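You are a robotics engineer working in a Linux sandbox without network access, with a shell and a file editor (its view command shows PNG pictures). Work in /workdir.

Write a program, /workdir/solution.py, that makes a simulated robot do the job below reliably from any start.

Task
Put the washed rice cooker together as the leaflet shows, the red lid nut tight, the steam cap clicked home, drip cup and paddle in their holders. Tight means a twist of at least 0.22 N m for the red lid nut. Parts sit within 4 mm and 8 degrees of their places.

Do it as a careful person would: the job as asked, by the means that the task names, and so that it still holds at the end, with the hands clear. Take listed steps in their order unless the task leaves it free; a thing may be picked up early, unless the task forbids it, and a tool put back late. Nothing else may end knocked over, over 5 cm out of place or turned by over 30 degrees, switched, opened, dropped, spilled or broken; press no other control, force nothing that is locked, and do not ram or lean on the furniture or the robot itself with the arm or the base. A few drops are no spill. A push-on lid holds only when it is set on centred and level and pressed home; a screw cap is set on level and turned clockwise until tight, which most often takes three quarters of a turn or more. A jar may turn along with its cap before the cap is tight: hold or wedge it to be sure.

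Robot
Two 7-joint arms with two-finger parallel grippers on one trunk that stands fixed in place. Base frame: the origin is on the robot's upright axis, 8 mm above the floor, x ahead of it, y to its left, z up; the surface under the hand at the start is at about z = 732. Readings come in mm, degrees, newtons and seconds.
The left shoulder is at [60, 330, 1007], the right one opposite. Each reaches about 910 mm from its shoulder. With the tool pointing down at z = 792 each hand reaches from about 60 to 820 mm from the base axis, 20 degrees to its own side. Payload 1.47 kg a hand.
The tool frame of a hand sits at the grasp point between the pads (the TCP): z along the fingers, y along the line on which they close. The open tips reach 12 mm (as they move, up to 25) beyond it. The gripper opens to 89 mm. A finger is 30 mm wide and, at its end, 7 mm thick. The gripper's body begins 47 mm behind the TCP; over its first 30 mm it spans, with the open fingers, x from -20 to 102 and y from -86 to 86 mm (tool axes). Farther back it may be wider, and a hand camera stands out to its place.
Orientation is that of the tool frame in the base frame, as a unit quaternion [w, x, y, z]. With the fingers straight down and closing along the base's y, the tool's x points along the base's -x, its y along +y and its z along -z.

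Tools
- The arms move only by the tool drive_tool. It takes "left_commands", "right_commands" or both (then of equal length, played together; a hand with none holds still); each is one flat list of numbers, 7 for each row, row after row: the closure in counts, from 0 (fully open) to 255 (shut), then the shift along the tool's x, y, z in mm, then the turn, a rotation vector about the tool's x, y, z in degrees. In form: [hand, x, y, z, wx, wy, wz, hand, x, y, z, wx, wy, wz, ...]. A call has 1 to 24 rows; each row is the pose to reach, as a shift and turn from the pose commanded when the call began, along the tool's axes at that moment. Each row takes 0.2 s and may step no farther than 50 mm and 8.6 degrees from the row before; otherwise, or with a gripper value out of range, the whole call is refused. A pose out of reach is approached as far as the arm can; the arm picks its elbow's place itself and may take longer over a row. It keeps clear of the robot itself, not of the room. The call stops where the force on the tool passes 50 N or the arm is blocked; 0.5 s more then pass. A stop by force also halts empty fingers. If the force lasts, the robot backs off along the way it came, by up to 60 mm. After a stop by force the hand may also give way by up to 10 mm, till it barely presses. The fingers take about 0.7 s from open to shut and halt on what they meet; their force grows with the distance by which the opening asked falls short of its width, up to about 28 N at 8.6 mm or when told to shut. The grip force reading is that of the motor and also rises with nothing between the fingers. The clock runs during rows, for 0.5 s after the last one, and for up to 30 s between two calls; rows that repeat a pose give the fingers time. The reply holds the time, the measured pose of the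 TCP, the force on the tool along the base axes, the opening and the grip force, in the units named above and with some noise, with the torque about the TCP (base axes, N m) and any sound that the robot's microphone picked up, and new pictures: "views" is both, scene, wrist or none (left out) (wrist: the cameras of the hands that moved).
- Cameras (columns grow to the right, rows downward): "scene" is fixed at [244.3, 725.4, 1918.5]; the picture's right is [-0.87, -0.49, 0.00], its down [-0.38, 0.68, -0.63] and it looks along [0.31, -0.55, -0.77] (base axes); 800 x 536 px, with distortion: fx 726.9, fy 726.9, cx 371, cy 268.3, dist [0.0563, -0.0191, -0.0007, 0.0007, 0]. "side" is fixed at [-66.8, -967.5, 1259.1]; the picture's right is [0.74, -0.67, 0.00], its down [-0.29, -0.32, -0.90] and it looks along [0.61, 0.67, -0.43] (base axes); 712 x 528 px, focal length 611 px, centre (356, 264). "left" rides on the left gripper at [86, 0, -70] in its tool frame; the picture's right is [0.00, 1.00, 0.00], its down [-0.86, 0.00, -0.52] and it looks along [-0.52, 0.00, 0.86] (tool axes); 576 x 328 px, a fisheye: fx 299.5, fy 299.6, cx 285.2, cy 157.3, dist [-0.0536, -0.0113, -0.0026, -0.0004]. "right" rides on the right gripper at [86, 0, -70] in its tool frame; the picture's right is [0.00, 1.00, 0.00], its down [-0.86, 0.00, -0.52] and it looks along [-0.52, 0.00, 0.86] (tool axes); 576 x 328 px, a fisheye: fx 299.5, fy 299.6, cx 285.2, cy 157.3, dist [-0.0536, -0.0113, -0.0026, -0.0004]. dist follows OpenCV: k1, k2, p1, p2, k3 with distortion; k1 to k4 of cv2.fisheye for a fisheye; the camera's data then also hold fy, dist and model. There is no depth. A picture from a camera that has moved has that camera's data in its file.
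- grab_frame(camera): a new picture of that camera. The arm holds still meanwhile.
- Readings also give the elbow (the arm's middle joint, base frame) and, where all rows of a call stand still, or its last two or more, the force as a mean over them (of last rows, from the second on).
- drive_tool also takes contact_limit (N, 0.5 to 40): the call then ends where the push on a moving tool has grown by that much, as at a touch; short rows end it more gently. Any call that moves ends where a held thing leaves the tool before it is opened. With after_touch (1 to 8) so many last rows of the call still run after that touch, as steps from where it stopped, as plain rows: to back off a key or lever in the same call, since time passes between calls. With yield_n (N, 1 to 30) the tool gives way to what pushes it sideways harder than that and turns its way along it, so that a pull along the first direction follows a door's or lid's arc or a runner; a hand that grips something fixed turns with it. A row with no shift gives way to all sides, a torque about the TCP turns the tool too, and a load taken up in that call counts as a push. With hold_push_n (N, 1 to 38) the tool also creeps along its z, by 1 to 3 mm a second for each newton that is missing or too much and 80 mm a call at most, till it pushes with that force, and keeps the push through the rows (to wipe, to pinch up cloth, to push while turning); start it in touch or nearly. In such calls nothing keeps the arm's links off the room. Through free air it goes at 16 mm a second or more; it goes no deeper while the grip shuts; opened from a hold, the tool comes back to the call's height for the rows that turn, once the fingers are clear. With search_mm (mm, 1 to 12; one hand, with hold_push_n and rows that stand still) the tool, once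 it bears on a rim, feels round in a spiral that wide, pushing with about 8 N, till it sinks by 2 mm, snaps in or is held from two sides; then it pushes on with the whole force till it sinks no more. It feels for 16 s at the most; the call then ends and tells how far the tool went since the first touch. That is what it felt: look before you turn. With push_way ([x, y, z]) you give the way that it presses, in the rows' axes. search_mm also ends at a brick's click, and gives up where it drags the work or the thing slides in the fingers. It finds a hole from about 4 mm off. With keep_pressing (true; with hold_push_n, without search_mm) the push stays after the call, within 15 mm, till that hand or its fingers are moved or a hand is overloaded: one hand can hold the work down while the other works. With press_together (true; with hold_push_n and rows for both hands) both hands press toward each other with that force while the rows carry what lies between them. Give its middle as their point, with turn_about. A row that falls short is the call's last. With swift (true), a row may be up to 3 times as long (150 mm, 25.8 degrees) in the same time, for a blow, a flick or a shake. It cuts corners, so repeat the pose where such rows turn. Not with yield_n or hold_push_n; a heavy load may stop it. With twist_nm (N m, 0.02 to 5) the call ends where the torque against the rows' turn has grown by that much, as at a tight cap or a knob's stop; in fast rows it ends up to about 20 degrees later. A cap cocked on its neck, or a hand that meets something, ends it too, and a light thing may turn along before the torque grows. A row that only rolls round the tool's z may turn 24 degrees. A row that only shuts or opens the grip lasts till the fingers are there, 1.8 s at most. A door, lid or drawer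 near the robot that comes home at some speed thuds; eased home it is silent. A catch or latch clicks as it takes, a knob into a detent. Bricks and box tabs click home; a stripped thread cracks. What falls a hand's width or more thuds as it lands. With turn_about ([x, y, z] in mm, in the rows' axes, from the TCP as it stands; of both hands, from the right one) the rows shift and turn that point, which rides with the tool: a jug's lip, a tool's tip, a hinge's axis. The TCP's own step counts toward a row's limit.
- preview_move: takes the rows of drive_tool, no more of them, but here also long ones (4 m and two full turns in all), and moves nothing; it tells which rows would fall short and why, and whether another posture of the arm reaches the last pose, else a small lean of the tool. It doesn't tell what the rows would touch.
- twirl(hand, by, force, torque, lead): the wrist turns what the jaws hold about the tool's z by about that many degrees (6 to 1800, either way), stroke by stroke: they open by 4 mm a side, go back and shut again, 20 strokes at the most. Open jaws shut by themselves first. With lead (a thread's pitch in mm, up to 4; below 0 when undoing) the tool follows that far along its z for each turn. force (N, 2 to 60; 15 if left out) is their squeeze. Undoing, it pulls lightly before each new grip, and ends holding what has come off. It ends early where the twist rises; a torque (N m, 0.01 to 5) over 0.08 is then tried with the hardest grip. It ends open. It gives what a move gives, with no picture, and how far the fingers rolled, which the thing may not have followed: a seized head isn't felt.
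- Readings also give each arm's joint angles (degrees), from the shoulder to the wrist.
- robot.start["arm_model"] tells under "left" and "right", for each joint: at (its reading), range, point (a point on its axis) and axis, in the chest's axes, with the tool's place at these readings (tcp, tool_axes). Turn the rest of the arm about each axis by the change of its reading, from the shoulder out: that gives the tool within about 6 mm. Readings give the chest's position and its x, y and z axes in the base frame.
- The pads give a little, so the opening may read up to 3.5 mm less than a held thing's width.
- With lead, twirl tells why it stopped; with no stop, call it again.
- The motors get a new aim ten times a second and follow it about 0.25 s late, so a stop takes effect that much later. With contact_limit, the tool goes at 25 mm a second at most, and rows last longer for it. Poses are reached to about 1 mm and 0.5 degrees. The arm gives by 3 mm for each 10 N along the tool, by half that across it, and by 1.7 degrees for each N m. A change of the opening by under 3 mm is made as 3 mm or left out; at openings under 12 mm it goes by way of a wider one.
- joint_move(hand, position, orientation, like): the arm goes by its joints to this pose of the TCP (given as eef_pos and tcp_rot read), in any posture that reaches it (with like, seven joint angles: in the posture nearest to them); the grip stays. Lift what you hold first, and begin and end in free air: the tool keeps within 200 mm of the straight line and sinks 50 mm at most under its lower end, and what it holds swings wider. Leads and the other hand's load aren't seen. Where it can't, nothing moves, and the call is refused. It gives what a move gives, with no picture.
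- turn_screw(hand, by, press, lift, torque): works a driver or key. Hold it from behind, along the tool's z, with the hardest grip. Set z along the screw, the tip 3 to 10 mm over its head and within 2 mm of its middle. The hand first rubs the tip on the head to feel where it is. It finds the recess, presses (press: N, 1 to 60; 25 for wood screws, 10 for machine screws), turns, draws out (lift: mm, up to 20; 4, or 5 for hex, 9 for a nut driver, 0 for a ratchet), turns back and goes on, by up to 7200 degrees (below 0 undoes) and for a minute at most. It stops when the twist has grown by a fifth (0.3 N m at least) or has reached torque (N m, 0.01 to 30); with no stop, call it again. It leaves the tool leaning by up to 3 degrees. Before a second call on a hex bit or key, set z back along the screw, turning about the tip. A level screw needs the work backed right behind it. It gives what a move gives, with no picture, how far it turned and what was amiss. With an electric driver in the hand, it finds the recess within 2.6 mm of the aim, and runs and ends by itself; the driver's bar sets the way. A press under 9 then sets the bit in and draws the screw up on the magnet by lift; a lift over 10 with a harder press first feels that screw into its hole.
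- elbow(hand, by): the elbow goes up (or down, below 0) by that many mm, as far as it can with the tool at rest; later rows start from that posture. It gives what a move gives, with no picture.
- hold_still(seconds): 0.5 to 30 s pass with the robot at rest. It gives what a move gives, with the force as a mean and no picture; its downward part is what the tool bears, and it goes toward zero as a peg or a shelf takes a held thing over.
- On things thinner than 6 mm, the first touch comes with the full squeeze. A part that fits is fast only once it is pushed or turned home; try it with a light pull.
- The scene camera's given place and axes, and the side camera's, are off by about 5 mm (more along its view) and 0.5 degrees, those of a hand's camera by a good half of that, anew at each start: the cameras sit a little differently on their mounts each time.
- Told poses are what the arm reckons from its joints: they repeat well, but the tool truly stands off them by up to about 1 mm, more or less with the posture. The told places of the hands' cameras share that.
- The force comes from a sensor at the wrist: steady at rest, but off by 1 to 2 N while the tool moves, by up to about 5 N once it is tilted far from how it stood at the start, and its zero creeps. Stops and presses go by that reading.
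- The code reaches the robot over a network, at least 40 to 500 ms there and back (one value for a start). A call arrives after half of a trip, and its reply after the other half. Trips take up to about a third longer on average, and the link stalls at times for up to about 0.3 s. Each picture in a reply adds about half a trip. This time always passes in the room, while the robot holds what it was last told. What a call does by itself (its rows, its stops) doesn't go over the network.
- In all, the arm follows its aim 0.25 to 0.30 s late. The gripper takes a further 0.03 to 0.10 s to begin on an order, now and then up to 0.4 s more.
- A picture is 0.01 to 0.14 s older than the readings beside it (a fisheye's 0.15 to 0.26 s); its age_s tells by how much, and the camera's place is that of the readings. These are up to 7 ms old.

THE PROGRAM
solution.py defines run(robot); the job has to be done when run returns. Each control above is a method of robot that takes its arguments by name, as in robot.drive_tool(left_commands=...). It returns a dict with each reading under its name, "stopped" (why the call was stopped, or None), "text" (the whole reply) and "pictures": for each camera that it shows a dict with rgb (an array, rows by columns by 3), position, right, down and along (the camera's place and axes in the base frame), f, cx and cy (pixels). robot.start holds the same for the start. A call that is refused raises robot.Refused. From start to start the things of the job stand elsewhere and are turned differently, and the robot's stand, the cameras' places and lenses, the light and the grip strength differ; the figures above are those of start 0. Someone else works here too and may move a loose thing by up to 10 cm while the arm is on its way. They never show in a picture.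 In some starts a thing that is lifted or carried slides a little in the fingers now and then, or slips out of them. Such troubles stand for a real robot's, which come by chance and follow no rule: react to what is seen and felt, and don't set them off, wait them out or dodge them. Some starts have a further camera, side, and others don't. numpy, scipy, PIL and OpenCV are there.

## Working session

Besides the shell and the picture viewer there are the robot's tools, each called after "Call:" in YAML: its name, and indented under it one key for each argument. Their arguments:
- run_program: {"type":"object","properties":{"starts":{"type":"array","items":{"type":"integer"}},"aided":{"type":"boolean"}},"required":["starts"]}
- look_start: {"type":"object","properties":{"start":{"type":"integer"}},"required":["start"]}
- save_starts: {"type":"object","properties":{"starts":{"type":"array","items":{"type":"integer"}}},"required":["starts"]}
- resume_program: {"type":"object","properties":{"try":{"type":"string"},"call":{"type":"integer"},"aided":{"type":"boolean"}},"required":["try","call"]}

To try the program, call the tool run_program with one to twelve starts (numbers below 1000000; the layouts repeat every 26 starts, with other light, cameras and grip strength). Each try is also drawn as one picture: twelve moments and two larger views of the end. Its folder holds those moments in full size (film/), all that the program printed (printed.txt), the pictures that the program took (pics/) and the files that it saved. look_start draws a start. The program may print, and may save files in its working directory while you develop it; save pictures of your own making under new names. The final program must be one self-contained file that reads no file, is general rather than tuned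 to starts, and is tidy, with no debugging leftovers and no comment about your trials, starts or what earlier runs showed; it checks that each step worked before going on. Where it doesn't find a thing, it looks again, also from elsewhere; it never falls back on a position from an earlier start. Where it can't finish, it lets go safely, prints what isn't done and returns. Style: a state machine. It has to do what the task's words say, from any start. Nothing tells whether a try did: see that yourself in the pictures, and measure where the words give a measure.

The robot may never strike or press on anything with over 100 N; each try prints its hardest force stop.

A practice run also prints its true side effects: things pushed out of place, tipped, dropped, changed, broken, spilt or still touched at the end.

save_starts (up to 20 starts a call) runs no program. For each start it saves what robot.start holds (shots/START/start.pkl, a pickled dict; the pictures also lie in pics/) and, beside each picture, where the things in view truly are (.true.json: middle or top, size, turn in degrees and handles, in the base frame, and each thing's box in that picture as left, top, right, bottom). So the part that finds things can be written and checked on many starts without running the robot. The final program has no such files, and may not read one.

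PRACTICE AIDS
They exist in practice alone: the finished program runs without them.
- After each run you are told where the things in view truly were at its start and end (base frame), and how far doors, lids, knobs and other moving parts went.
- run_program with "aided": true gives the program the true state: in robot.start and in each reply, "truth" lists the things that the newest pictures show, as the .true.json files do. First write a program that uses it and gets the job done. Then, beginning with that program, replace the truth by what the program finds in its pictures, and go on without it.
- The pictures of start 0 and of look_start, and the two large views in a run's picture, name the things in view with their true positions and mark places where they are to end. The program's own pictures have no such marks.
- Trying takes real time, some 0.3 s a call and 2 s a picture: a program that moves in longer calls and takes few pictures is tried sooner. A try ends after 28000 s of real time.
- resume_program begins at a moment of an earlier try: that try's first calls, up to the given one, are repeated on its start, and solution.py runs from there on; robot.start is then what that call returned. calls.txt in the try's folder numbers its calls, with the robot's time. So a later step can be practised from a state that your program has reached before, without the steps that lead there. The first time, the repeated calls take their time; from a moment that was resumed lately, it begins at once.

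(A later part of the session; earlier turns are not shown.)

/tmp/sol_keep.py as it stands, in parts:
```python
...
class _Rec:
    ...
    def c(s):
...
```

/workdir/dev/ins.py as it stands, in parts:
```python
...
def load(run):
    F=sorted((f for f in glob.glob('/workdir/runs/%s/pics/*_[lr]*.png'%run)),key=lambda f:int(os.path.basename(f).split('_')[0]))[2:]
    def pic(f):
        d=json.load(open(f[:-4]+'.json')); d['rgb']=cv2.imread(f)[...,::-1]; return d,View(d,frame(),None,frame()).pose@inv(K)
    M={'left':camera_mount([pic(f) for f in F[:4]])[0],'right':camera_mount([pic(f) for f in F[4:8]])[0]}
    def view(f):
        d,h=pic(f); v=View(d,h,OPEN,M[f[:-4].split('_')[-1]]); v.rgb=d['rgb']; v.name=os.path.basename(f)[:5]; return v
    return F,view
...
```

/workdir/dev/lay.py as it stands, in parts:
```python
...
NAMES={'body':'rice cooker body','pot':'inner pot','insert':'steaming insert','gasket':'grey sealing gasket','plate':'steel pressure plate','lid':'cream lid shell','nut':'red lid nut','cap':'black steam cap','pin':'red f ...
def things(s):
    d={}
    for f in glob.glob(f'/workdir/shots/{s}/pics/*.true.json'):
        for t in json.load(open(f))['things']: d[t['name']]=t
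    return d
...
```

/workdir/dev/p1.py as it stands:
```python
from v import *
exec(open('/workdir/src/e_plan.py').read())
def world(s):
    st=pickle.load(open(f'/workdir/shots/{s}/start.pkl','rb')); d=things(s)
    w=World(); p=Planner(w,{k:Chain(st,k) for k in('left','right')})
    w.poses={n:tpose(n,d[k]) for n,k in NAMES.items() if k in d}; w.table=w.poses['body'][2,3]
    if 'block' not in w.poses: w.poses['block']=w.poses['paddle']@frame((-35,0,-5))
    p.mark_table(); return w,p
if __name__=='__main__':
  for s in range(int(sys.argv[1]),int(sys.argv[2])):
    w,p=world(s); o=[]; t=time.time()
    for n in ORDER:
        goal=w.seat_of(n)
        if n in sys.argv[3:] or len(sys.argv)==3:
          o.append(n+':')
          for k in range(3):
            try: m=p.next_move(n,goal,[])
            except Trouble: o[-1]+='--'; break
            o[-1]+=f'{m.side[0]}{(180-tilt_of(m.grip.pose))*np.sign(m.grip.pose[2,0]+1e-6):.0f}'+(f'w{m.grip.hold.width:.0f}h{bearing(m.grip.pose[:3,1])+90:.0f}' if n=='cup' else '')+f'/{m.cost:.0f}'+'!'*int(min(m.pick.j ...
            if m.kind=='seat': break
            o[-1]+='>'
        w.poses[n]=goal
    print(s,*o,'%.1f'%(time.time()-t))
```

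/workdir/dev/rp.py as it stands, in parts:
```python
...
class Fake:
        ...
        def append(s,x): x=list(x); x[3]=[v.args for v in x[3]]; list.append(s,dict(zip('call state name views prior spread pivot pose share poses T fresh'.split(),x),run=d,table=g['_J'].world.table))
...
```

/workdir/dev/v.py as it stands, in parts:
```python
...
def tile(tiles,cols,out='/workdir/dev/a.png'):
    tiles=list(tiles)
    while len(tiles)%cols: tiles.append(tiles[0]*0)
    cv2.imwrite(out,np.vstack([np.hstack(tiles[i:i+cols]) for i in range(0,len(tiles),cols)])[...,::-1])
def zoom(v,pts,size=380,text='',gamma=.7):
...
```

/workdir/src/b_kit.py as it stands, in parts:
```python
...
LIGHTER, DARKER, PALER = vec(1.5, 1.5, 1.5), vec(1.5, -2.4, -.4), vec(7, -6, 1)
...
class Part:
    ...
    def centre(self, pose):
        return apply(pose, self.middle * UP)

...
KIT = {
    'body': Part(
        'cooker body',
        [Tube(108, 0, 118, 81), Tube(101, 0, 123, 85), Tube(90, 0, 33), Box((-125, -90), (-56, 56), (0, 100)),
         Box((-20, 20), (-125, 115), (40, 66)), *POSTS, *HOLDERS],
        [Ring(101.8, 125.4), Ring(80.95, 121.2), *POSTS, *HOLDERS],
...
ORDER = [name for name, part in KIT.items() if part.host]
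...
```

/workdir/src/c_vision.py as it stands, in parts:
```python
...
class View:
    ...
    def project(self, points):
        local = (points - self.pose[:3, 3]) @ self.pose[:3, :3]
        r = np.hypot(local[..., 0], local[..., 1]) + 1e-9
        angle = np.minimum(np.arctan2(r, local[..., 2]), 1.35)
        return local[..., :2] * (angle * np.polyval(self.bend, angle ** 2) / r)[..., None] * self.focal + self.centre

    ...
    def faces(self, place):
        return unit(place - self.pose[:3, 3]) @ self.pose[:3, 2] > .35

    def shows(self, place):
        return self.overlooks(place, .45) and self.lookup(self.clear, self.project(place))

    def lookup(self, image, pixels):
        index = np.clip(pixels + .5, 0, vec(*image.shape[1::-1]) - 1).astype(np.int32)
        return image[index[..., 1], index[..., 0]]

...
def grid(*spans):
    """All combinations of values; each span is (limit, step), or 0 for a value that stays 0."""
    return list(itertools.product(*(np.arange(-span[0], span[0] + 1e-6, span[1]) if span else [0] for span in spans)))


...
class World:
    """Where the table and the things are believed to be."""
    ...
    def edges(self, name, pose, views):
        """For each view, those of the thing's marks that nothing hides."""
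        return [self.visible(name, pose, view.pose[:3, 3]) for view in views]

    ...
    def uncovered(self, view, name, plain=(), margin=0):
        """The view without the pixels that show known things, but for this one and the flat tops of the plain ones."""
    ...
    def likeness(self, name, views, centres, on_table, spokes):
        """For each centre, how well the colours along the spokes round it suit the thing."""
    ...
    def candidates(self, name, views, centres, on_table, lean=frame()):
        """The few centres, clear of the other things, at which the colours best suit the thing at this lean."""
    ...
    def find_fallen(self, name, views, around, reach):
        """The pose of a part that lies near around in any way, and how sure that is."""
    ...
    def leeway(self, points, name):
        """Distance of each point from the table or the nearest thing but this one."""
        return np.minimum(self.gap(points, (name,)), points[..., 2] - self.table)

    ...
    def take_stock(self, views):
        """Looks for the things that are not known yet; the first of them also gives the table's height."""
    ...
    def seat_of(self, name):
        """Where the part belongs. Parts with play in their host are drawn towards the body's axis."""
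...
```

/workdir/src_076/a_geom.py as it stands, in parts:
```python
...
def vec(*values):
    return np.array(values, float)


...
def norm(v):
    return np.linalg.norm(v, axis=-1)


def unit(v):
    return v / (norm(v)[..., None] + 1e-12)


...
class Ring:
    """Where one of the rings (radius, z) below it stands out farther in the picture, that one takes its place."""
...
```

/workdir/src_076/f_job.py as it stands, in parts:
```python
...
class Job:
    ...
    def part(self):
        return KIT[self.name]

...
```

```bash
cd /workdir; cat dev/ins.py; ls runs/076_start216/ runs/076_start216/film; ls runs/076_start216/pics | grep png | awk -F_ '$1>500' | tr '\n' ' '
```

```text
from p1 import *
import json,os
st=pickle.load(open('/workdir/shots/0/start.pkl','rb'))
K=inv(hand_of(st,'left'))@View(st['pictures']['left'],frame(),None,frame()).pose
def load(run):
    F=sorted((f for f in glob.glob('/workdir/runs/%s/pics/*_[lr]*.png'%run)),key=lambda f:int(os.path.basename(f).split('_')[0]))[2:]
    def pic(f):
        d=json.load(open(f[:-4]+'.json')); d['rgb']=cv2.imread(f)[...,::-1]; return d,View(d,frame(),None,frame()).pose@inv(K)
    M={'left':camera_mount([pic(f) for f in F[:4]])[0],'right':camera_mount([pic(f) for f in F[4:8]])[0]}
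    def view(f):
        d,h=pic(f); v=View(d,h,OPEN,M[f[:-4].split('_')[-1]]); v.rgb=d['rgb']; v.name=os.path.basename(f)[:5]; return v
    return F,view
if __name__=='__main__':
  T=[]
  for run in sys.argv[1:]:
    F,view=load(run); w=World(); w.take_stock([view(f) for f in F[:8]]); o=[]
    for n in('pot','insert'): w.poses[n]=w.seat_of(n)
    for f in F[8:50]:
        v=view(f)
        if not v.shows(w.poses['insert'][:3,3]): continue
        b,sb=w.track('body',[v],w.poses['body'],IN_PLACE); q,s=w.track('insert',[v],w.poses['insert'],ON_TABLE); c=w.certainty('insert',[v],q,s)
        if c>.6:
            o.append('%s %s b%.2f n%d'%(v.name,(inv(b)@q)[:3,3].round(1),sb,len(w.shown('insert',q,[v])[0])))
            T.append(zoom(v,np.r_[apply(q,w.edges('insert',q,[v])[0][:,:3]),apply(b,w.edges('body',b,[v])[0][:,:3])],300,v.name))
    print(run,*o,sep=' | ',flush=True)
  tile(T[:15],5)
runs/076_start216/:
calls.txt
film
film.png
pics
printed.txt
solution.py

runs/076_start216/film:
00_0s.png
01_50s.png
02_86s.png
03_123s.png
04_174s.png
05_248s.png
06_343s.png
07_475s.png
08_659s.png
09_774s.png
10_913s.png
11_1044s.png
514_right.png 517_right.png 522_right.png 526_right.png 530_right.png 533_right.png 536_right.png 539_right.png 543_right.png 546_right.png 549_right.png 553_right.png 556_right.png 559_right.png 563_right.png 568_right.png 573_left.png 578_right.png 582_right.png 585_right.png 589_right.png 594_left.png 599_left.png 602_left.png 605_left.png 608_left.png 612_left.png 615_left.png 619_left.png 623_left.png 626_left.png 629_left.png 633_left.png 636_left.png 639_left.png 643_left.png 647_left.png 650_left.png 654_left.png 
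```

```bash
cd /workdir/dev; cat p1.py | head -60; cat > s216.py <<'E'
from ins import *
F,view=load('076_start216')
P=vec(870,-588,760); T=[]
for f in F:
    if int(os.path.basename(f).split('_')[0])<505: continue
    v=view(f)
    if v.faces(P) and v.lookup(v.clear,v.project(P)):
        print(v.name, v.shows(P), unit(v.pose[:3,3]-P).round(2), norm(v.pose[:3,3]-P).round())
        T.append(zoom(v,P+np.array([[60,60,0],[-60,-60,0],[60,-60,0],[-60,60,0]]),250,v.name))
tile(T[:15],5)
E
python s216.py
```

```text
from v import *
exec(open('/workdir/src/e_plan.py').read())
def world(s):
    st=pickle.load(open(f'/workdir/shots/{s}/start.pkl','rb')); d=things(s)
    w=World(); p=Planner(w,{k:Chain(st,k) for k in('left','right')})
    w.poses={n:tpose(n,d[k]) for n,k in NAMES.items() if k in d}; w.table=w.poses['body'][2,3]
    if 'block' not in w.poses: w.poses['block']=w.poses['paddle']@frame((-35,0,-5))
    p.mark_table(); return w,p
if __name__=='__main__':
  for s in range(int(sys.argv[1]),int(sys.argv[2])):
    w,p=world(s); o=[]; t=time.time()
    for n in ORDER:
        goal=w.seat_of(n)
        if n in sys.argv[3:] or len(sys.argv)==3:
          o.append(n+':')
          for k in range(3):
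            try: m=p.next_move(n,goal,[])
            except Trouble: o[-1]+='--'; break
            o[-1]+=f'{m.side[0]}{(180-tilt_of(m.grip.pose))*np.sign(m.grip.pose[2,0]+1e-6):.0f}'+(f'w{m.grip.hold.width:.0f}h{bearing(m.grip.pose[:3,1])+90:.0f}' if n=='cup' else '')+f'/{m.cost:.0f}'+'!'*int(min(m.pick.joints[5],m.put.joints[5])<10); w.poses[n]=m.put.pose
            if m.kind=='seat': break
            o[-1]+='>'
        w.poses[n]=goal
    print(s,*o,'%.1f'%(time.time()-t))
514_r 1 [-0.13 -0.17  0.98] 347.0
517_r 1 [-0.58 -0.24  0.78] 401.0
522_r 1 [-0.42  0.27  0.87] 360.0
526_r 1 [-0.53 -0.31  0.79] 394.0
530_r 1 [-0.35  0.19  0.92] 341.0
533_r 1 [-0.3  -0.15  0.94] 361.0
536_r 1 [-0.03  0.43  0.9 ] 375.0
539_r 1 [-0.5   0.21  0.84] 372.0
543_r 1 [-0.28  0.44  0.85] 399.0
553_r 1 [-0.77  0.15  0.62] 504.0
559_r 1 [-0.84  0.15  0.53] 591.0
568_r 1 [-0.02  0.78  0.63] 541.0
578_r 1 [-0.21  0.75  0.63] 538.0
582_r 1 [-0.5   0.68  0.54] 631.0
602_l False [-0.14  0.89  0.44] 752.0
608_l False [-0.59  0.72  0.36] 858.0
```

```bash
cd /workdir/dev; cat v.py; ls -t *.png | head -3
```

```text
import sys,time,pickle,glob,os; sys.path.insert(0,'/workdir/dev')
exec(''.join(open('/workdir/src/'+f).read() for f in('a_geom.py','b_kit.py','d_arm.py','c_vision.py')))
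from lay import things,NAMES
np.set_printoptions(precision=2,suppress=True,linewidth=200)
SHORT={v:k for k,v in NAMES.items()}
OFF={'body':(8.5,-2.5,0),'plate':(-9.5,0,0)}
def tpose(n,t): return frame((*t['centre'][:2],t['foot_top_z'][0]),(0,0,t['yaw']+90))@frame(OFF.get(n,(0,0,0)))
def hand_of(r,side):
    w,x,y,z=r[side+'_tcp_rot']; return frame(r[side+'_eef_pos'],Rotation.from_quat([x,y,z,w]).as_rotvec(degrees=True))
def raw(f):
    r=pickle.load(open(f,'rb')); side=list(r['pictures'])[0]
    if 'hand' not in r: r['hand']=hand_of(r,side); r['width']=r[side+'_width']
    r['side']=side; r['pic']=r['pictures'][side]; r['name']=f.split('/')[-2][1:3]+'_'+f.split('start')[-1].replace('/',':')[:-4]; return r
def load(*dirs):
    R=[raw(f) for d in dirs for f in sorted(glob.glob(f'/workdir/runs/{d}/*.pkl'))]; M={}; V=[]
    for side in('left','right'):
        P=[(r['pic'],r['hand']) for r in R if r['side']==side and r['width']>88.5]
        if P: M[side],sh=camera_mount(P[::max(1,len(P)//8)])
    for r in R:
        v=View(r['pic'],r['hand'],r['width'],M[r['side']]); v.rgb=r['pic']['rgb']; v.name=r['name']; v.r=r
        v.T={SHORT[t['name']]:t for t in r.get('truth',[]) if t['name'] in SHORT}; v.P={n:tpose(n,t) for n,t in v.T.items()}; V.append(v)
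    return V
def tile(tiles,cols,out='/workdir/dev/a.png'):
    tiles=list(tiles)
    while len(tiles)%cols: tiles.append(tiles[0]*0)
    cv2.imwrite(out,np.vstack([np.hstack(tiles[i:i+cols]) for i in range(0,len(tiles),cols)])[...,::-1])
def zoom(v,pts,size=380,text='',gamma=.7):
    uv=v.project(pts); ok=v.lookup(v.clear,uv)>0; u=uv[ok] if ok.any() else uv
    lo,hi=u.min(0),u.max(0);c=(lo+hi)/2;k=size/((hi-lo).max()+24)
    A=np.array([[k,0,size/2-k*c[0]],[0,k,size/2-k*c[1]]])
    im=cv2.warpAffine((255*(v.rgb/255.)**gamma).astype(np.uint8),A,(size,size),flags=cv2.INTER_CUBIC)
    for p in u@A[:,:2].T+A[:,2]:
        if abs(p).max()<5000: cv2.circle(im,(int(p[0]*16),int(p[1]*16)),18,(255,255,0),-1,cv2.LINE_AA,4)
    cv2.putText(im,getattr(v,'name','')+' '+text,(3,14),0,.45,(255,0,255)); return im
a.png
b.png
c.png
```

View /workdir/dev/a.png

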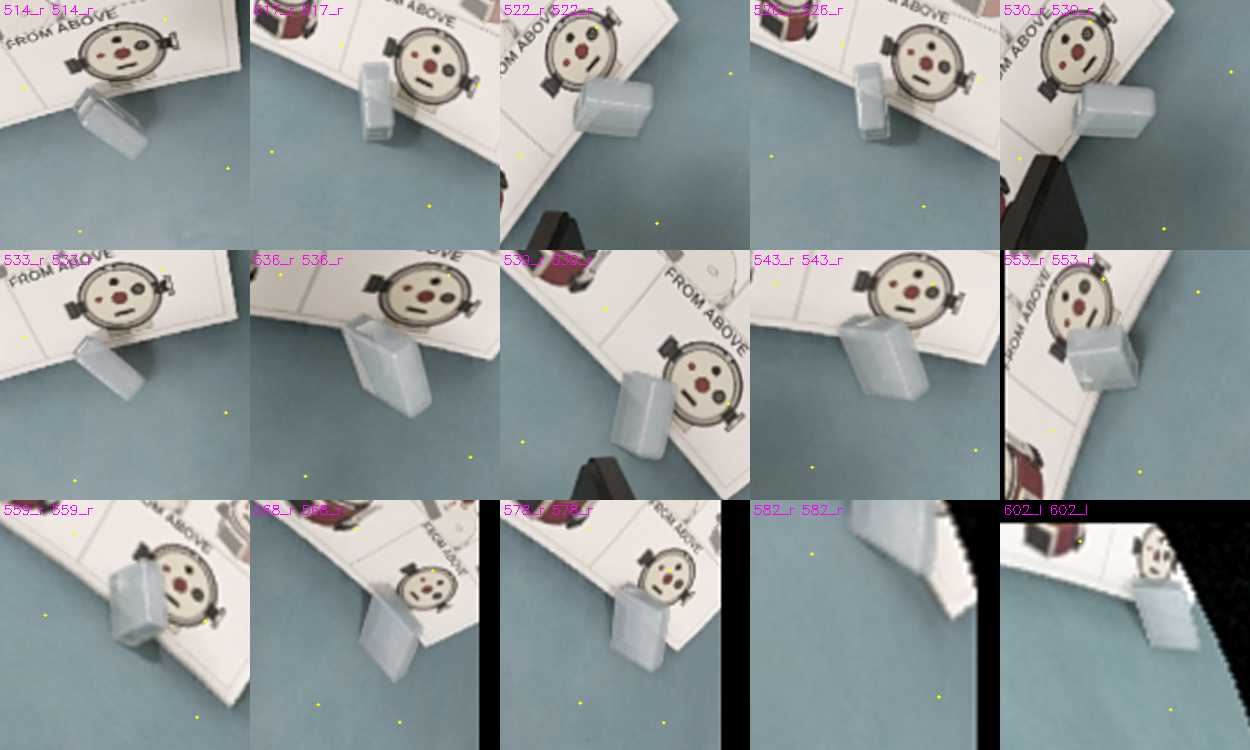

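```bash
cd /workdir; cat src/b_kit.py; cmp solution.py runs/076_start216/solution.py && echo same
```

```text
# ---------------------------------------------------------------- the kit
# Each thing is described standing upright, with its foot at z = 0 and x pointing away from the user.

ROUND = tuple(range(0, 360, 15))
TWOFOLD = (0, 180)
ASKEW = 8
WARMER, REDDER = vec(7, -7, 0), vec(1.8, -1.8, 0)
LIGHTER, DARKER, PALER = vec(1.5, 1.5, 1.5), vec(1.5, -2.4, -.4), vec(7, -6, 1)


@dataclass
class Blob:
    """Round a thing's middle, there is more colour at radius inner than at outer; its solids from first on have it."""
    inner: float
    outer: float
    colour: np.ndarray
    first: int = 0


@dataclass
class Hold:
    """A family of grips on a part in rest: the pads close on width round point, and stay above point's height.

    They open by play more. With touch, the tips first feel for what is under them and back off by that much.
    """
    point: tuple
    width: float
    headings: tuple
    leans: tuple
    play: float = 14
    cost: float = 0
    seats: bool = True
    touch: float = None
    rest: np.ndarray = field(default_factory=frame)


@dataclass
class Part:
    """Solids take up room; marks are edges to see, the outline first; middle is a height on the axis.

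    The part slides by entry into its seat on host; it may do so at cant, which takes less reach.
    It is carried at slant, and may come to hang lower by sag.
    """
    label: str
    solids: list
    marks: list
    middle: float
    blobs: list
    turns: tuple = (0,)
    holds: list = ()
    host: str = None
    seat: np.ndarray = None
    entry: float = 0
    sag: float = 30
    slant: np.ndarray = field(default_factory=frame)
    cant: np.ndarray = field(default_factory=frame)
    on_block: np.ndarray = None
    points_at: tuple = None
    rests: list = ()
    underside: list = ()

    def __post_init__(self):
        self.hull = np.array([point for solid in self.solids for point in solid.outline()])
        self.radius = norm(self.hull - self.middle * UP).max()

    def centre(self, pose):
        return apply(pose, self.middle * UP)

    def attitudes(self):
        """The ways in which the part can lie on the origin."""
        return [spin(heading) @ rest for rest in self.rests or [frame()]
                for heading in ((0,) if self.turns == ROUND and tilt_of(rest) % 180 < 1 else range(0, 360, 30))]

    def level(self, pose):
        """A frame with the base's axes at the middle of the part, in the frame of the part at pose."""
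        return inv(pose) @ frame(self.centre(pose))


def rectangle(x, y, z):
    return Line([(x, y, z), (-x, y, z), (-x, -y, z), (x, -y, z), (x, y, z)])


def pair(box):
    return [box, Box(box.x, (-box.y[1], -box.y[0]), box.z, box.bevel)]


def tipped(tilt, middle, height, roll=0):
    """A rest in which a part is tilted towards x, with its middle at height over the origin."""
    return frame((0, 0, height), (0, tilt, 0)) @ frame((0, 0, -middle), (0, 0, roll))


def shifting(point, width, rest):
    """Grips with which to turn a lying part, and wide ones with which to fetch it askew out of a tight spot."""
    return [Hold(point, width, TWOFOLD, (0,), cost=3, seats=False, rest=rest),
            Hold(point, width, range(0, 360, 30), (15, 25, 38, 52, 65), 30, cost=ASKEW, seats=False, rest=rest)]


def righting(width, side, over):
    """Grips for a round part that lies on its side, stands in a tight spot or stands on its head."""
    return [*shifting((0, 0, 4), width, side),
            Hold((0, 0, 9), width, (0, 5, -5), range(8, 70, 6), cost=ASKEW, seats=False),
            Hold((width / 2 - 19, 0, 3), width, (0,), (55, 62, 68), cost=2, seats=False, rest=over)]


POSTS = pair(Box((93.9, 106.7), (8.8, 18), (124, 149.2), 1.5))
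HOLDERS = [Box((-29, 29), (113, 143), (46.7, 75), .5), Box((-33.2, 33.2), (-137.8, -122.2), (27.7, 70.5), .5)]
EARS = pair(Box((-20, 20), (93, 105.9), (92.8, 112), 2.5))
HANDLE = Box((-58, -44.2), (-25.9, 25.9), (24, 39.8), 2.5)
POT_SLANT = frame((0, -76, 0), (12, 0, 0)) @ frame((0, 79, 0))  # held level by one ear, it prises the fingers open
POT_CREEP = vec(0, .8, 0)  # tightening the nut rolls the pot aside in its play, and the insert with it
NUT_SIDE, NUT_OVER = tipped(90, 12, 19.5), tipped(180, 12, 11.5)
CAP_SIDE, CAP_OVER = tipped(90, 19, 19), tipped(180, 19, 7)
PIN_SIDE, PIN_OVER = tipped(83, 24.5, 7.5), tipped(180, 24.5, 4.5)
WEIGHT_SIDE, WEIGHT_OVER = tipped(90, 13, 13), tipped(180, 13, 12.5)
PADDLE_FLAT = tipped(88.2, 32, 3.8)
CUP_SIDE, CUP_END, CUP_OVER = tipped(90, 24, 10.5, 90), tipped(90, 24, 24.5), tipped(180, 24, 24, 90)
CUP_TURNS = [tipped(angle, 24, 24) for angle in (0, 90, 180, 270)]

KIT = {
    'body': Part(
        'cooker body',
        [Tube(108, 0, 118, 81), Tube(101, 0, 123, 85), Tube(90, 0, 33), Box((-125, -90), (-56, 56), (0, 100)),
         Box((-20, 20), (-125, 115), (40, 66)), *POSTS, *HOLDERS],
        [Ring(101.8, 125.4), Ring(80.95, 121.2), *POSTS, *HOLDERS],
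        124, [Blob(92, 150, WARMER)]),
    'block': Part(
        'draining block',
        [Box((-65, 65), (-50, 50), (0, 22)), Box((27, 43), (-35, 35), (0, 42))],
        [rectangle(65, 50, 22)],
        22, [], TWOFOLD),
    'pot': Part(
        'inner pot',
        [Tube(79, 0, 94, 75.5), Tube(88, 90, 94, 75.5), Tube(79, 0, 3), *EARS],
        [Ring(87.9, 94.3), Ring(75.4, 94.3), *EARS],
        94, [Blob(72, 105, DARKER)], TWOFOLD,
        [Hold((0, 100, 94.3), 12, TWOFOLD, range(0, 91, 10), touch=0)],
        'body', frame((0, 0, 35)), 92, sag=35, slant=POT_SLANT),
    'insert': Part(
        'steaming insert',
        [Tube(68.5, 0, 16), Tube(5, 16, 44), Tube(8, 44, 61.5)],
        [Ring(68.7, 16.5), Tube(7.9, 44, 60.5), Ring(8.05, 60.5)],
        16, [Blob(58, 82, WARMER), Blob(28, 82, WARMER)], ROUND,
        [Hold((0, 0, 38), 16, (0,), (0, 8, 15, 22))],
        'pot', frame((0, 0, 4)), 92),
    'gasket': Part(
        'sealing gasket',
        [Tube(87.3, 8, 14, 70), Tube(74, 0, 14, 70)],
        [Ring(87.7, 13.4, below=((87.5, 8),)), Ring(69.9, 12.3)],
        14, [Blob(78, 102, WARMER), Blob(78, 52, WARMER)], ROUND,
        [Hold((0, 78.3, 6.7), 19, TWOFOLD, (0, 15, 30))],
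        'pot', frame((0, 0, 88)), 8),
    'plate': Part(
        'pressure plate',
        [Tube(86.5, 6, 10), Tube(68, 0, 10), Tube(7, 10, 47), Tube(4.7, 10, 53, at=(52, 0)),
         Box((85, 105.5), (-7.6, 7.6), (6, 10))],
        [Ring(87, 9.2), Line([(87, -7.6, 10), (105.5, -7.6, 10), (105.5, 7.6, 10), (87, 7.6, 10)]),
         Tube(4.7, 12, 53, at=(52, 0)), Ring(4.8, 52.2, (52, 0)), Tube(7, 12, 30)],
        10, [Blob(75, 100, WARMER), Blob(35, 100, WARMER)], (0,),
        [Hold((0, 0, 13), 14, ROUND, (0, 15, 30, 45, 55, 65))],
        'gasket', frame((0, 0, 7.6)), 14, points_at=(100, 0, 0)),
    'lid': Part(
        'lid shell',
        [Tube(88, 0, 19), Tube(85, 0, 23), HANDLE],
        [Ring(86.2, 22, below=((88, 18.5), (88, 0))), Ring(7.8, 24), Ring(5.5, 24, (52, 0)), Ring(5.4, 24, (12, 52)),
         Ring(9.4, 24, (12, 52)), Ring(8.5, 24, (12, -52)), HANDLE],
        23, [Blob(74, 108, WARMER), Blob(74, 108, LIGHTER), Blob(28, 108, LIGHTER)], (0,),
        [Hold((-51, 0, 26), 14, (90, 270), (0, 15, -15, 30)),
         Hold((-51, 0, 26), 14, (90, 270), (0, 15, -15), play=8, cost=1)],
        'plate', frame((0, 0, 9.4)), 44),
    'nut': Part(
        'red lid nut',
        [Tube(19.8, 6, 23), Tube(13.7, 0, 6)],
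        [Ring(19.05, 23.3)],
        12, [Blob(9, 42, REDDER)], ROUND,
        [Hold((0, 0, 5), 41, (0,), (0, 12, 25, 40)),
         Hold((4, 0, 7), 41, (180,), (58, 65), cost=2, rest=NUT_SIDE), *righting(41, NUT_SIDE, NUT_OVER)],
        'lid', frame((0, 0, 24)), 14,
        rests=[frame(), NUT_SIDE, NUT_OVER], underside=[Ring(20, 6), Ring(13.7, 0), Tube(20, 6, 22)]),
    'cap': Part(
        'steam cap',
        [Tube(19, 12, 22), Tube(12.5, 12, 27), Tube(8, 0, 12)],
        [Ring(19.1, 22.5), Ring(9.7, 26.3), Ring(8.2, 26.3), Ring(5.2, 26.3), Ring(3.7, 26.3)],
        19, [Blob(13, 32, DARKER)], ROUND,
        [Hold((0, 0, 15), 38, (0,), (0, 15, 30, 45, 55)),
         Hold((9, 0, 7), 38, (0,), (0,), cost=4, rest=CAP_SIDE),
         Hold((11, 0, 4), 38, (0,), (-15,), cost=3, rest=CAP_SIDE), *righting(38, CAP_SIDE, CAP_OVER)],
        'lid', frame((12, -52, 12)), 12, on_block=frame((-35, -20, 10)),
        rests=[frame(), tipped(47.5, 19, 18.7), CAP_SIDE, CAP_OVER],
        underside=[Ring(19.2, 12), Tube(19.2, 12, 22), Ring(8.1, 0), Tube(8.1, 0, 12)]),
    'pin': Part(
        'float pin',
        [Tube(7, 20, 29), Tube(4.5, 0, 20)],
        [Ring(7.1, 28.7, below=((7.1, 20),)), Tube(4.6, 0, 17), Ring(4.5, 0)],
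        24.5, [Blob(3, 18, REDDER)], ROUND,
        [Hold((0, 0, 21), 14, (0,), (0, 15, 30, 45, 55)), Hold((11.5, 0, 2), 14, (0,), (0,), cost=4, rest=PIN_SIDE),
         *shifting((-5, 0, 2), 14, PIN_SIDE),
         Hold((-14, 0, 1.5), 9, (0,), (50, 55, 62), cost=2, seats=False, rest=PIN_OVER)],
        'lid', frame((12, 52, 4)), 20, on_block=frame((-40, 25, 5)),
        rests=[frame(), PIN_SIDE, PIN_OVER], underside=[Ring(7, 20), Tube(7.1, 20, 29)]),
    'weight': Part(
        'pressure weight',
        [Tube(13, 0, 17), Tube(13, 17, 23.5), Tube(7, 17, 25.5)],
        [Ring(13.1, 23.9, below=((12.85, .2),)), Tube(12.8, 0, 23), Ring(13, 16.5)],
        13, [Blob(6, 32, DARKER, 1), Blob(6, 32, WARMER)], ROUND,
        [Hold((0, 0, 6), 26, (0,), (0, 15, 30, 45)),
         Hold((3, 0, 2), 26, (180,), (58, 65), cost=2, rest=WEIGHT_SIDE), *righting(26, WEIGHT_SIDE, WEIGHT_OVER)],
        'lid', frame((52, 0, 28)), 16, rests=[frame(), WEIGHT_SIDE, WEIGHT_OVER], underside=[Ring(12.85, .2)]),
    'paddle': Part(
        'rice paddle',
        [Box((-2.6, 2.6), (-27.5, 27.5), (0, 55)), Box((-2.6, 2.6), (-18, 18), (55, 68)),
         Box((-4.5, 4.5), (-8.8, 8.8), (68, 164.5))],
        [Box((-4.6, 4.6), (-10.6, 10.6), (80, 160), .8, draft=(0, .022), ways=(2,)),
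         Box((-4.6, 4.6), (-7, 7), (76, 164.6), .8, ways=(1,)), Line([(0, -20, -.4), (0, 20, -.4)]),
         Box((-3.2, 3.2), (-27.7, 27.7), (8, 54.6), 1, ways=(2,)),
         *(Line([(x, side * 27.8, 54.6), (x, side * 9.5, 81)]) for side in (-1, 1) for x in (-2.7, 2.7))],
        32, [Blob(17, 48, WARMER), Blob(17, 48, LIGHTER)], TWOFOLD,
        [Hold((0, 0, 130), 20, (0,), (0, -20, -40)), Hold((0, 0, 130), 20, (0,), (20, 40), seats=False),
         Hold((93, 0, 1.5), 20, (180,), (25, 35, 45, 55), touch=1.5, rest=PADDLE_FLAT),
         *shifting((100, 0, 1.5), 20, PADDLE_FLAT), *shifting((0, 0, 1), 56, PADDLE_FLAT)],
        'body', frame((0, -130, 30), (0, 0, 90)), 41, sag=60, on_block=frame((35, 0, 5), (0, -1.1, 0)),
        rests=[PADDLE_FLAT]),
    'cup': Part(
        'drip cup',
        [Box((-22, 22), (-8, 8), (0, 1.5)), *pair(Box((-22, 22), (9.5, 10.7), (12, 47.5))),
         *(Box(x, (-8, 8), (12, 47.5)) for x in ((-24.7, -23.5), (23.5, 24.7)))],
        [rectangle(24.8, 10.8, 47.4), rectangle(23.2, 9.2, 47.4), rectangle(23.3, 9.3, .5),
         Box((-24.8, 24.8), (-10.8, 10.8), (0, 48), 3.3, draft=.023, ways=(2,))],
        24, [Blob(7, 48, PALER)], TWOFOLD,
        [Hold((0, 5, 37), 50, (90,), (0, 10, 15, 20)), Hold((0, -3, 37), 50, (90,), (0, 15)),
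         Hold((0, 0, 37), 50, (90,), (30, 45, 60)), Hold((0, 0, 30), 22, (0,), (0, 15, 30, 45)),
         Hold((-14, 0, 30), 22, (0,), (35, 45, 55, 65), cost=1),
         Hold((-10, 0, 28), 22, (-45, -30, -15, 15, 30, 45), (45, 55, 65), play=50, cost=ASKEW, seats=False),
         Hold((0, 0, 2), 49, (180,), (55, 62), cost=2, seats=False, rest=CUP_SIDE),
         Hold((2, 0, 18), 21, (180,), (55, 62), cost=2, seats=False, rest=CUP_END),
         *shifting((0, 0, 3), 49, CUP_SIDE), *shifting((0, 0, 22), 21, CUP_END),
         Hold((-7, 0, 14), 49, (0,), (62, 68), cost=2, seats=False, rest=CUP_OVER),
         Hold((0, 0, 18), 21, (90,), (0, 55, 62), cost=2, seats=False, rest=CUP_OVER)],
        'body', frame((0, 128, 50)), 25, cant=tipped(-6, 10, 12), rests=[frame(), CUP_SIDE, CUP_END, CUP_OVER]),
}
ORDER = [name for name, part in KIT.items() if part.host]
ON_BLOCK = [name for name, part in KIT.items() if part.on_block is not None]
SEARCH_ORDER = ['gasket', 'lid', 'pot', 'body', 'insert', 'plate', 'nut', 'block', 'weight', 'cup']


same
```

```bash
cd /workdir/dev; grep -n "grab_frame\|joint_move" ../runs/076_start216/calls.txt | awk -F: '$1>495' | cut -c1-150 | head -24; cat > s216.py <<'E'
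from ins import *
F,view=load('076_start216')
w=World(); w.take_stock([view(f) for f in F[:8]])
for n in ORDER[:-1]: w.poses[n]=w.seat_of(n)
V={int(os.path.basename(f).split('_')[0]):f for f in F}
P=vec(870,-588,w.table+24); print(w.table)
for ids in ((514,517,522),(526,530,533),(536,539,543)):
    vs=[view(V[i]) for i in ids]
    name='cup'; part=KIT[name]; step=7+part.blobs[0].inner/20
    centres=vec(800,-600,w.table+108)+grid((230,step),(230,step),(102,step)); centres=centres[w.leeway(centres,name)<part.radius]
    us=[w.uncovered(v,name,(),3) for v in vs]
    sc=w.likeness(name,us,centres,False,Ring(1,0).edges()[:,:3])
    near=norm(centres-P)<20
    print(ids,'score near truth',sc[near].max().round(2),centres[near][sc[near].argmax()])
    print('  cands',[(c.round(),round(s,2)) for c,s in w.candidates(name,us,centres,False)])
    t=time.time(); pose,m=w.find_fallen(name,vs,P,35); print('  local',m,None if pose is None else part.centre(pose),time.time()-t)
    for v in vs:
        px=v.project(P); print('   ',v.lookup(v.rgb,px),(v.lookup(v.log,px)@PALER).round(2),[ (v.lookup(v.rgb,q),(v.lookup(v.log,q)@PALER).round(2)) for q in v.project(P+np.array([[-60,0,-24],[50,30,-24]]))])
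E
python s216.py
```

```text
497:497 828.5 s grab_frame
498:498 831.8 s joint_move
499:499 835.0 s joint_move
501:501 836.3 s grab_frame
502:502 843.4 s joint_move
504:504 844.6 s grab_frame
505:505 848.0 s joint_move
507:507 849.1 s grab_frame
508:508 852.5 s joint_move
509:509 855.9 s joint_move
511:511 857.1 s grab_frame
512:512 863.0 s joint_move
513:513 864.0 s joint_move
515:515 865.2 s grab_frame
516:516 867.9 s joint_move
517:517 871.5 s joint_move
520:520 874.2 s grab_frame
521:521 877.9 s joint_move
522:522 879.9 s joint_move
523:523 880.9 s joint_move
525:525 882.0 s grab_frame
526:526 890.7 s joint_move
527:527 891.6 s joint_move
529:529 892.9 s grab_frame
740.1464791329537
(514, 517, 522) score near truth 0.65 [ 864.   -587.45  768.2 ]
  cands [(array([ 930., -485.,  768.]), np.float64(0.81)), (array([ 901., -668.,  746.]), np.float64(0.77)), (array([ 879., -676.,  768.]), np.float64(0.76)), (array([ 886., -646.,  761.]), np.float64(0.7)), (array([ 937., -404.,  746.]), np.float64(0.68))]
  local 0.26312202818768227 [ 929.11 -606.29  766.06] 6.281684398651123
    [142 147 150] 9.92 [(array([114, 132, 138], dtype=uint8), np.float64(9.01)), (array([221, 212, 203], dtype=uint8), np.float64(11.05))]
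    [138 142 146] 9.92 [(array([102, 124, 129], dtype=uint8), np.float64(8.62)), (array([152, 157, 159], dtype=uint8), np.float64(10.1))]
    [123 130 134] 9.61 [(array([ 85, 103, 109], dtype=uint8), np.float64(8.37)), (array([206, 197, 187], dtype=uint8), np.float64(10.95))]
(526, 530, 533) score near truth 0.67 [ 864.   -587.45  760.85]
  cands [(array([ 930., -477.,  761.]), np.float64(0.84)), (array([ 937., -404.,  746.]), np.float64(0.8)), (array([ 879., -676.,  761.]), np.float64(0.79)), (array([ 930., -418.,  768.]), np.float64(0.75)), (array([ 893., -654.,  753.]), np.float64(0.74))]
  local 0.2260235307508051 [ 902.68 -647.66  759.15] 5.783146142959595
    [131 136 139] 9.76 [(array([ 98, 119, 124], dtype=uint8), np.float64(8.57)), (array([141, 148, 151], dtype=uint8), np.float64(9.89))]
    [132 137 139] 9.82 [(array([61, 76, 77], dtype=uint8), np.float64(7.64)), (array([168, 158, 146], dtype=uint8), np.float64(10.61))]
    [146 150 153] 9.99 [(array([108, 129, 134], dtype=uint8), np.float64(8.81)), (array([223, 214, 206], dtype=uint8), np.float64(11.08))]
(536, 539, 543) score near truth 0.73 [ 856.65 -594.8   760.85]
  cands [(array([ 923., -485.,  768.]), np.float64(0.85)), (array([ 937., -492.,  746.]), np.float64(0.76)), (array([ 930., -418.,  761.]), np.float64(0.74)), (array([ 886., -668.,  753.]), np.float64(0.73)), (array([ 857., -595.,  761.]), np.float64(0.73))]
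  local 0.22289450177377093 [ 903.89 -615.14  785.73] 5.805231809616089
    [148 156 161] 9.92 [(array([72, 91, 94], dtype=uint8), np.float64(7.92)), (array([167, 156, 143], dtype=uint8), np.float64(10.63))]
    [134 140 144] 9.8 [(array([25, 27, 26], dtype=uint8), np.float64(6.82)), (array([212, 204, 195], dtype=uint8), np.float64(10.99))]
    [139 147 151] 9.82 [(array([ 85, 103, 108], dtype=uint8), np.float64(8.29)), (array([210, 200, 192], dtype=uint8), np.float64(11.0))]
```

```bash
cd /workdir/dev; cat lay.py | head -20; python - <<'E'
import sys; sys.path.insert(0,'/workdir/dev')
from lay import things,NAMES
for s in range(26):
    try: d=things(s)
    except Exception as e: print(s,e); continue
    print(s,[(k,[round(x) for x in t['centre']],[round(x) for x in t['size']] if 'size' in t else '',round(t.get('yaw',0))) for k,t in d.items() if k not in NAMES.values()])
E
```

```text
import json,glob,pickle,numpy as np
NAMES={'body':'rice cooker body','pot':'inner pot','insert':'steaming insert','gasket':'grey sealing gasket','plate':'steel pressure plate','lid':'cream lid shell','nut':'red lid nut','cap':'black steam cap','pin':'red float pin','weight':'pressure weight','paddle':'rice paddle','cup':'drip cup','block':'draining block'}
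def things(s):
    d={}
    for f in glob.glob(f'/workdir/shots/{s}/pics/*.true.json'):
        for t in json.load(open(f))['things']: d[t['name']]=t
    return d
if __name__=='__main__':
    np.set_printoptions(precision=1,suppress=True,linewidth=200)
    st=pickle.load(open('shots/0/start.pkl','rb'))
    for k in('left','right'):
        m=st['arm_model'][k]; print(k,m['range']); print(m['at'],m['point'],m['axis'])
    print(sorted(things(0)))
    for s in sorted(int(x.split('/')[1]) for x in glob.glob('shots/*')):
        d=things(s); o=[]
        for n in ('body','pot','insert','plate','lid','cup','nut','weight','paddle'):
            if NAMES[n] in d:
                c=np.array(d[NAMES[n]]['centre'][:2])+(n=='body')*np.array([8.5,-2.5]); o.append('%s %d/%d'%(n,np.linalg.norm(c-[60,330]),np.linalg.norm(c-[60,-330])))
        print(s,s%26,' '.join(o))
0 []
1 []
2 []
3 []
4 []
5 []
6 []
7 []
8 []
9 []
10 []
11 []
12 []
13 []
14 []
15 []
16 []
17 []
18 []
19 []
20 []
21 []
22 []
23 []
24 []
25 []
```

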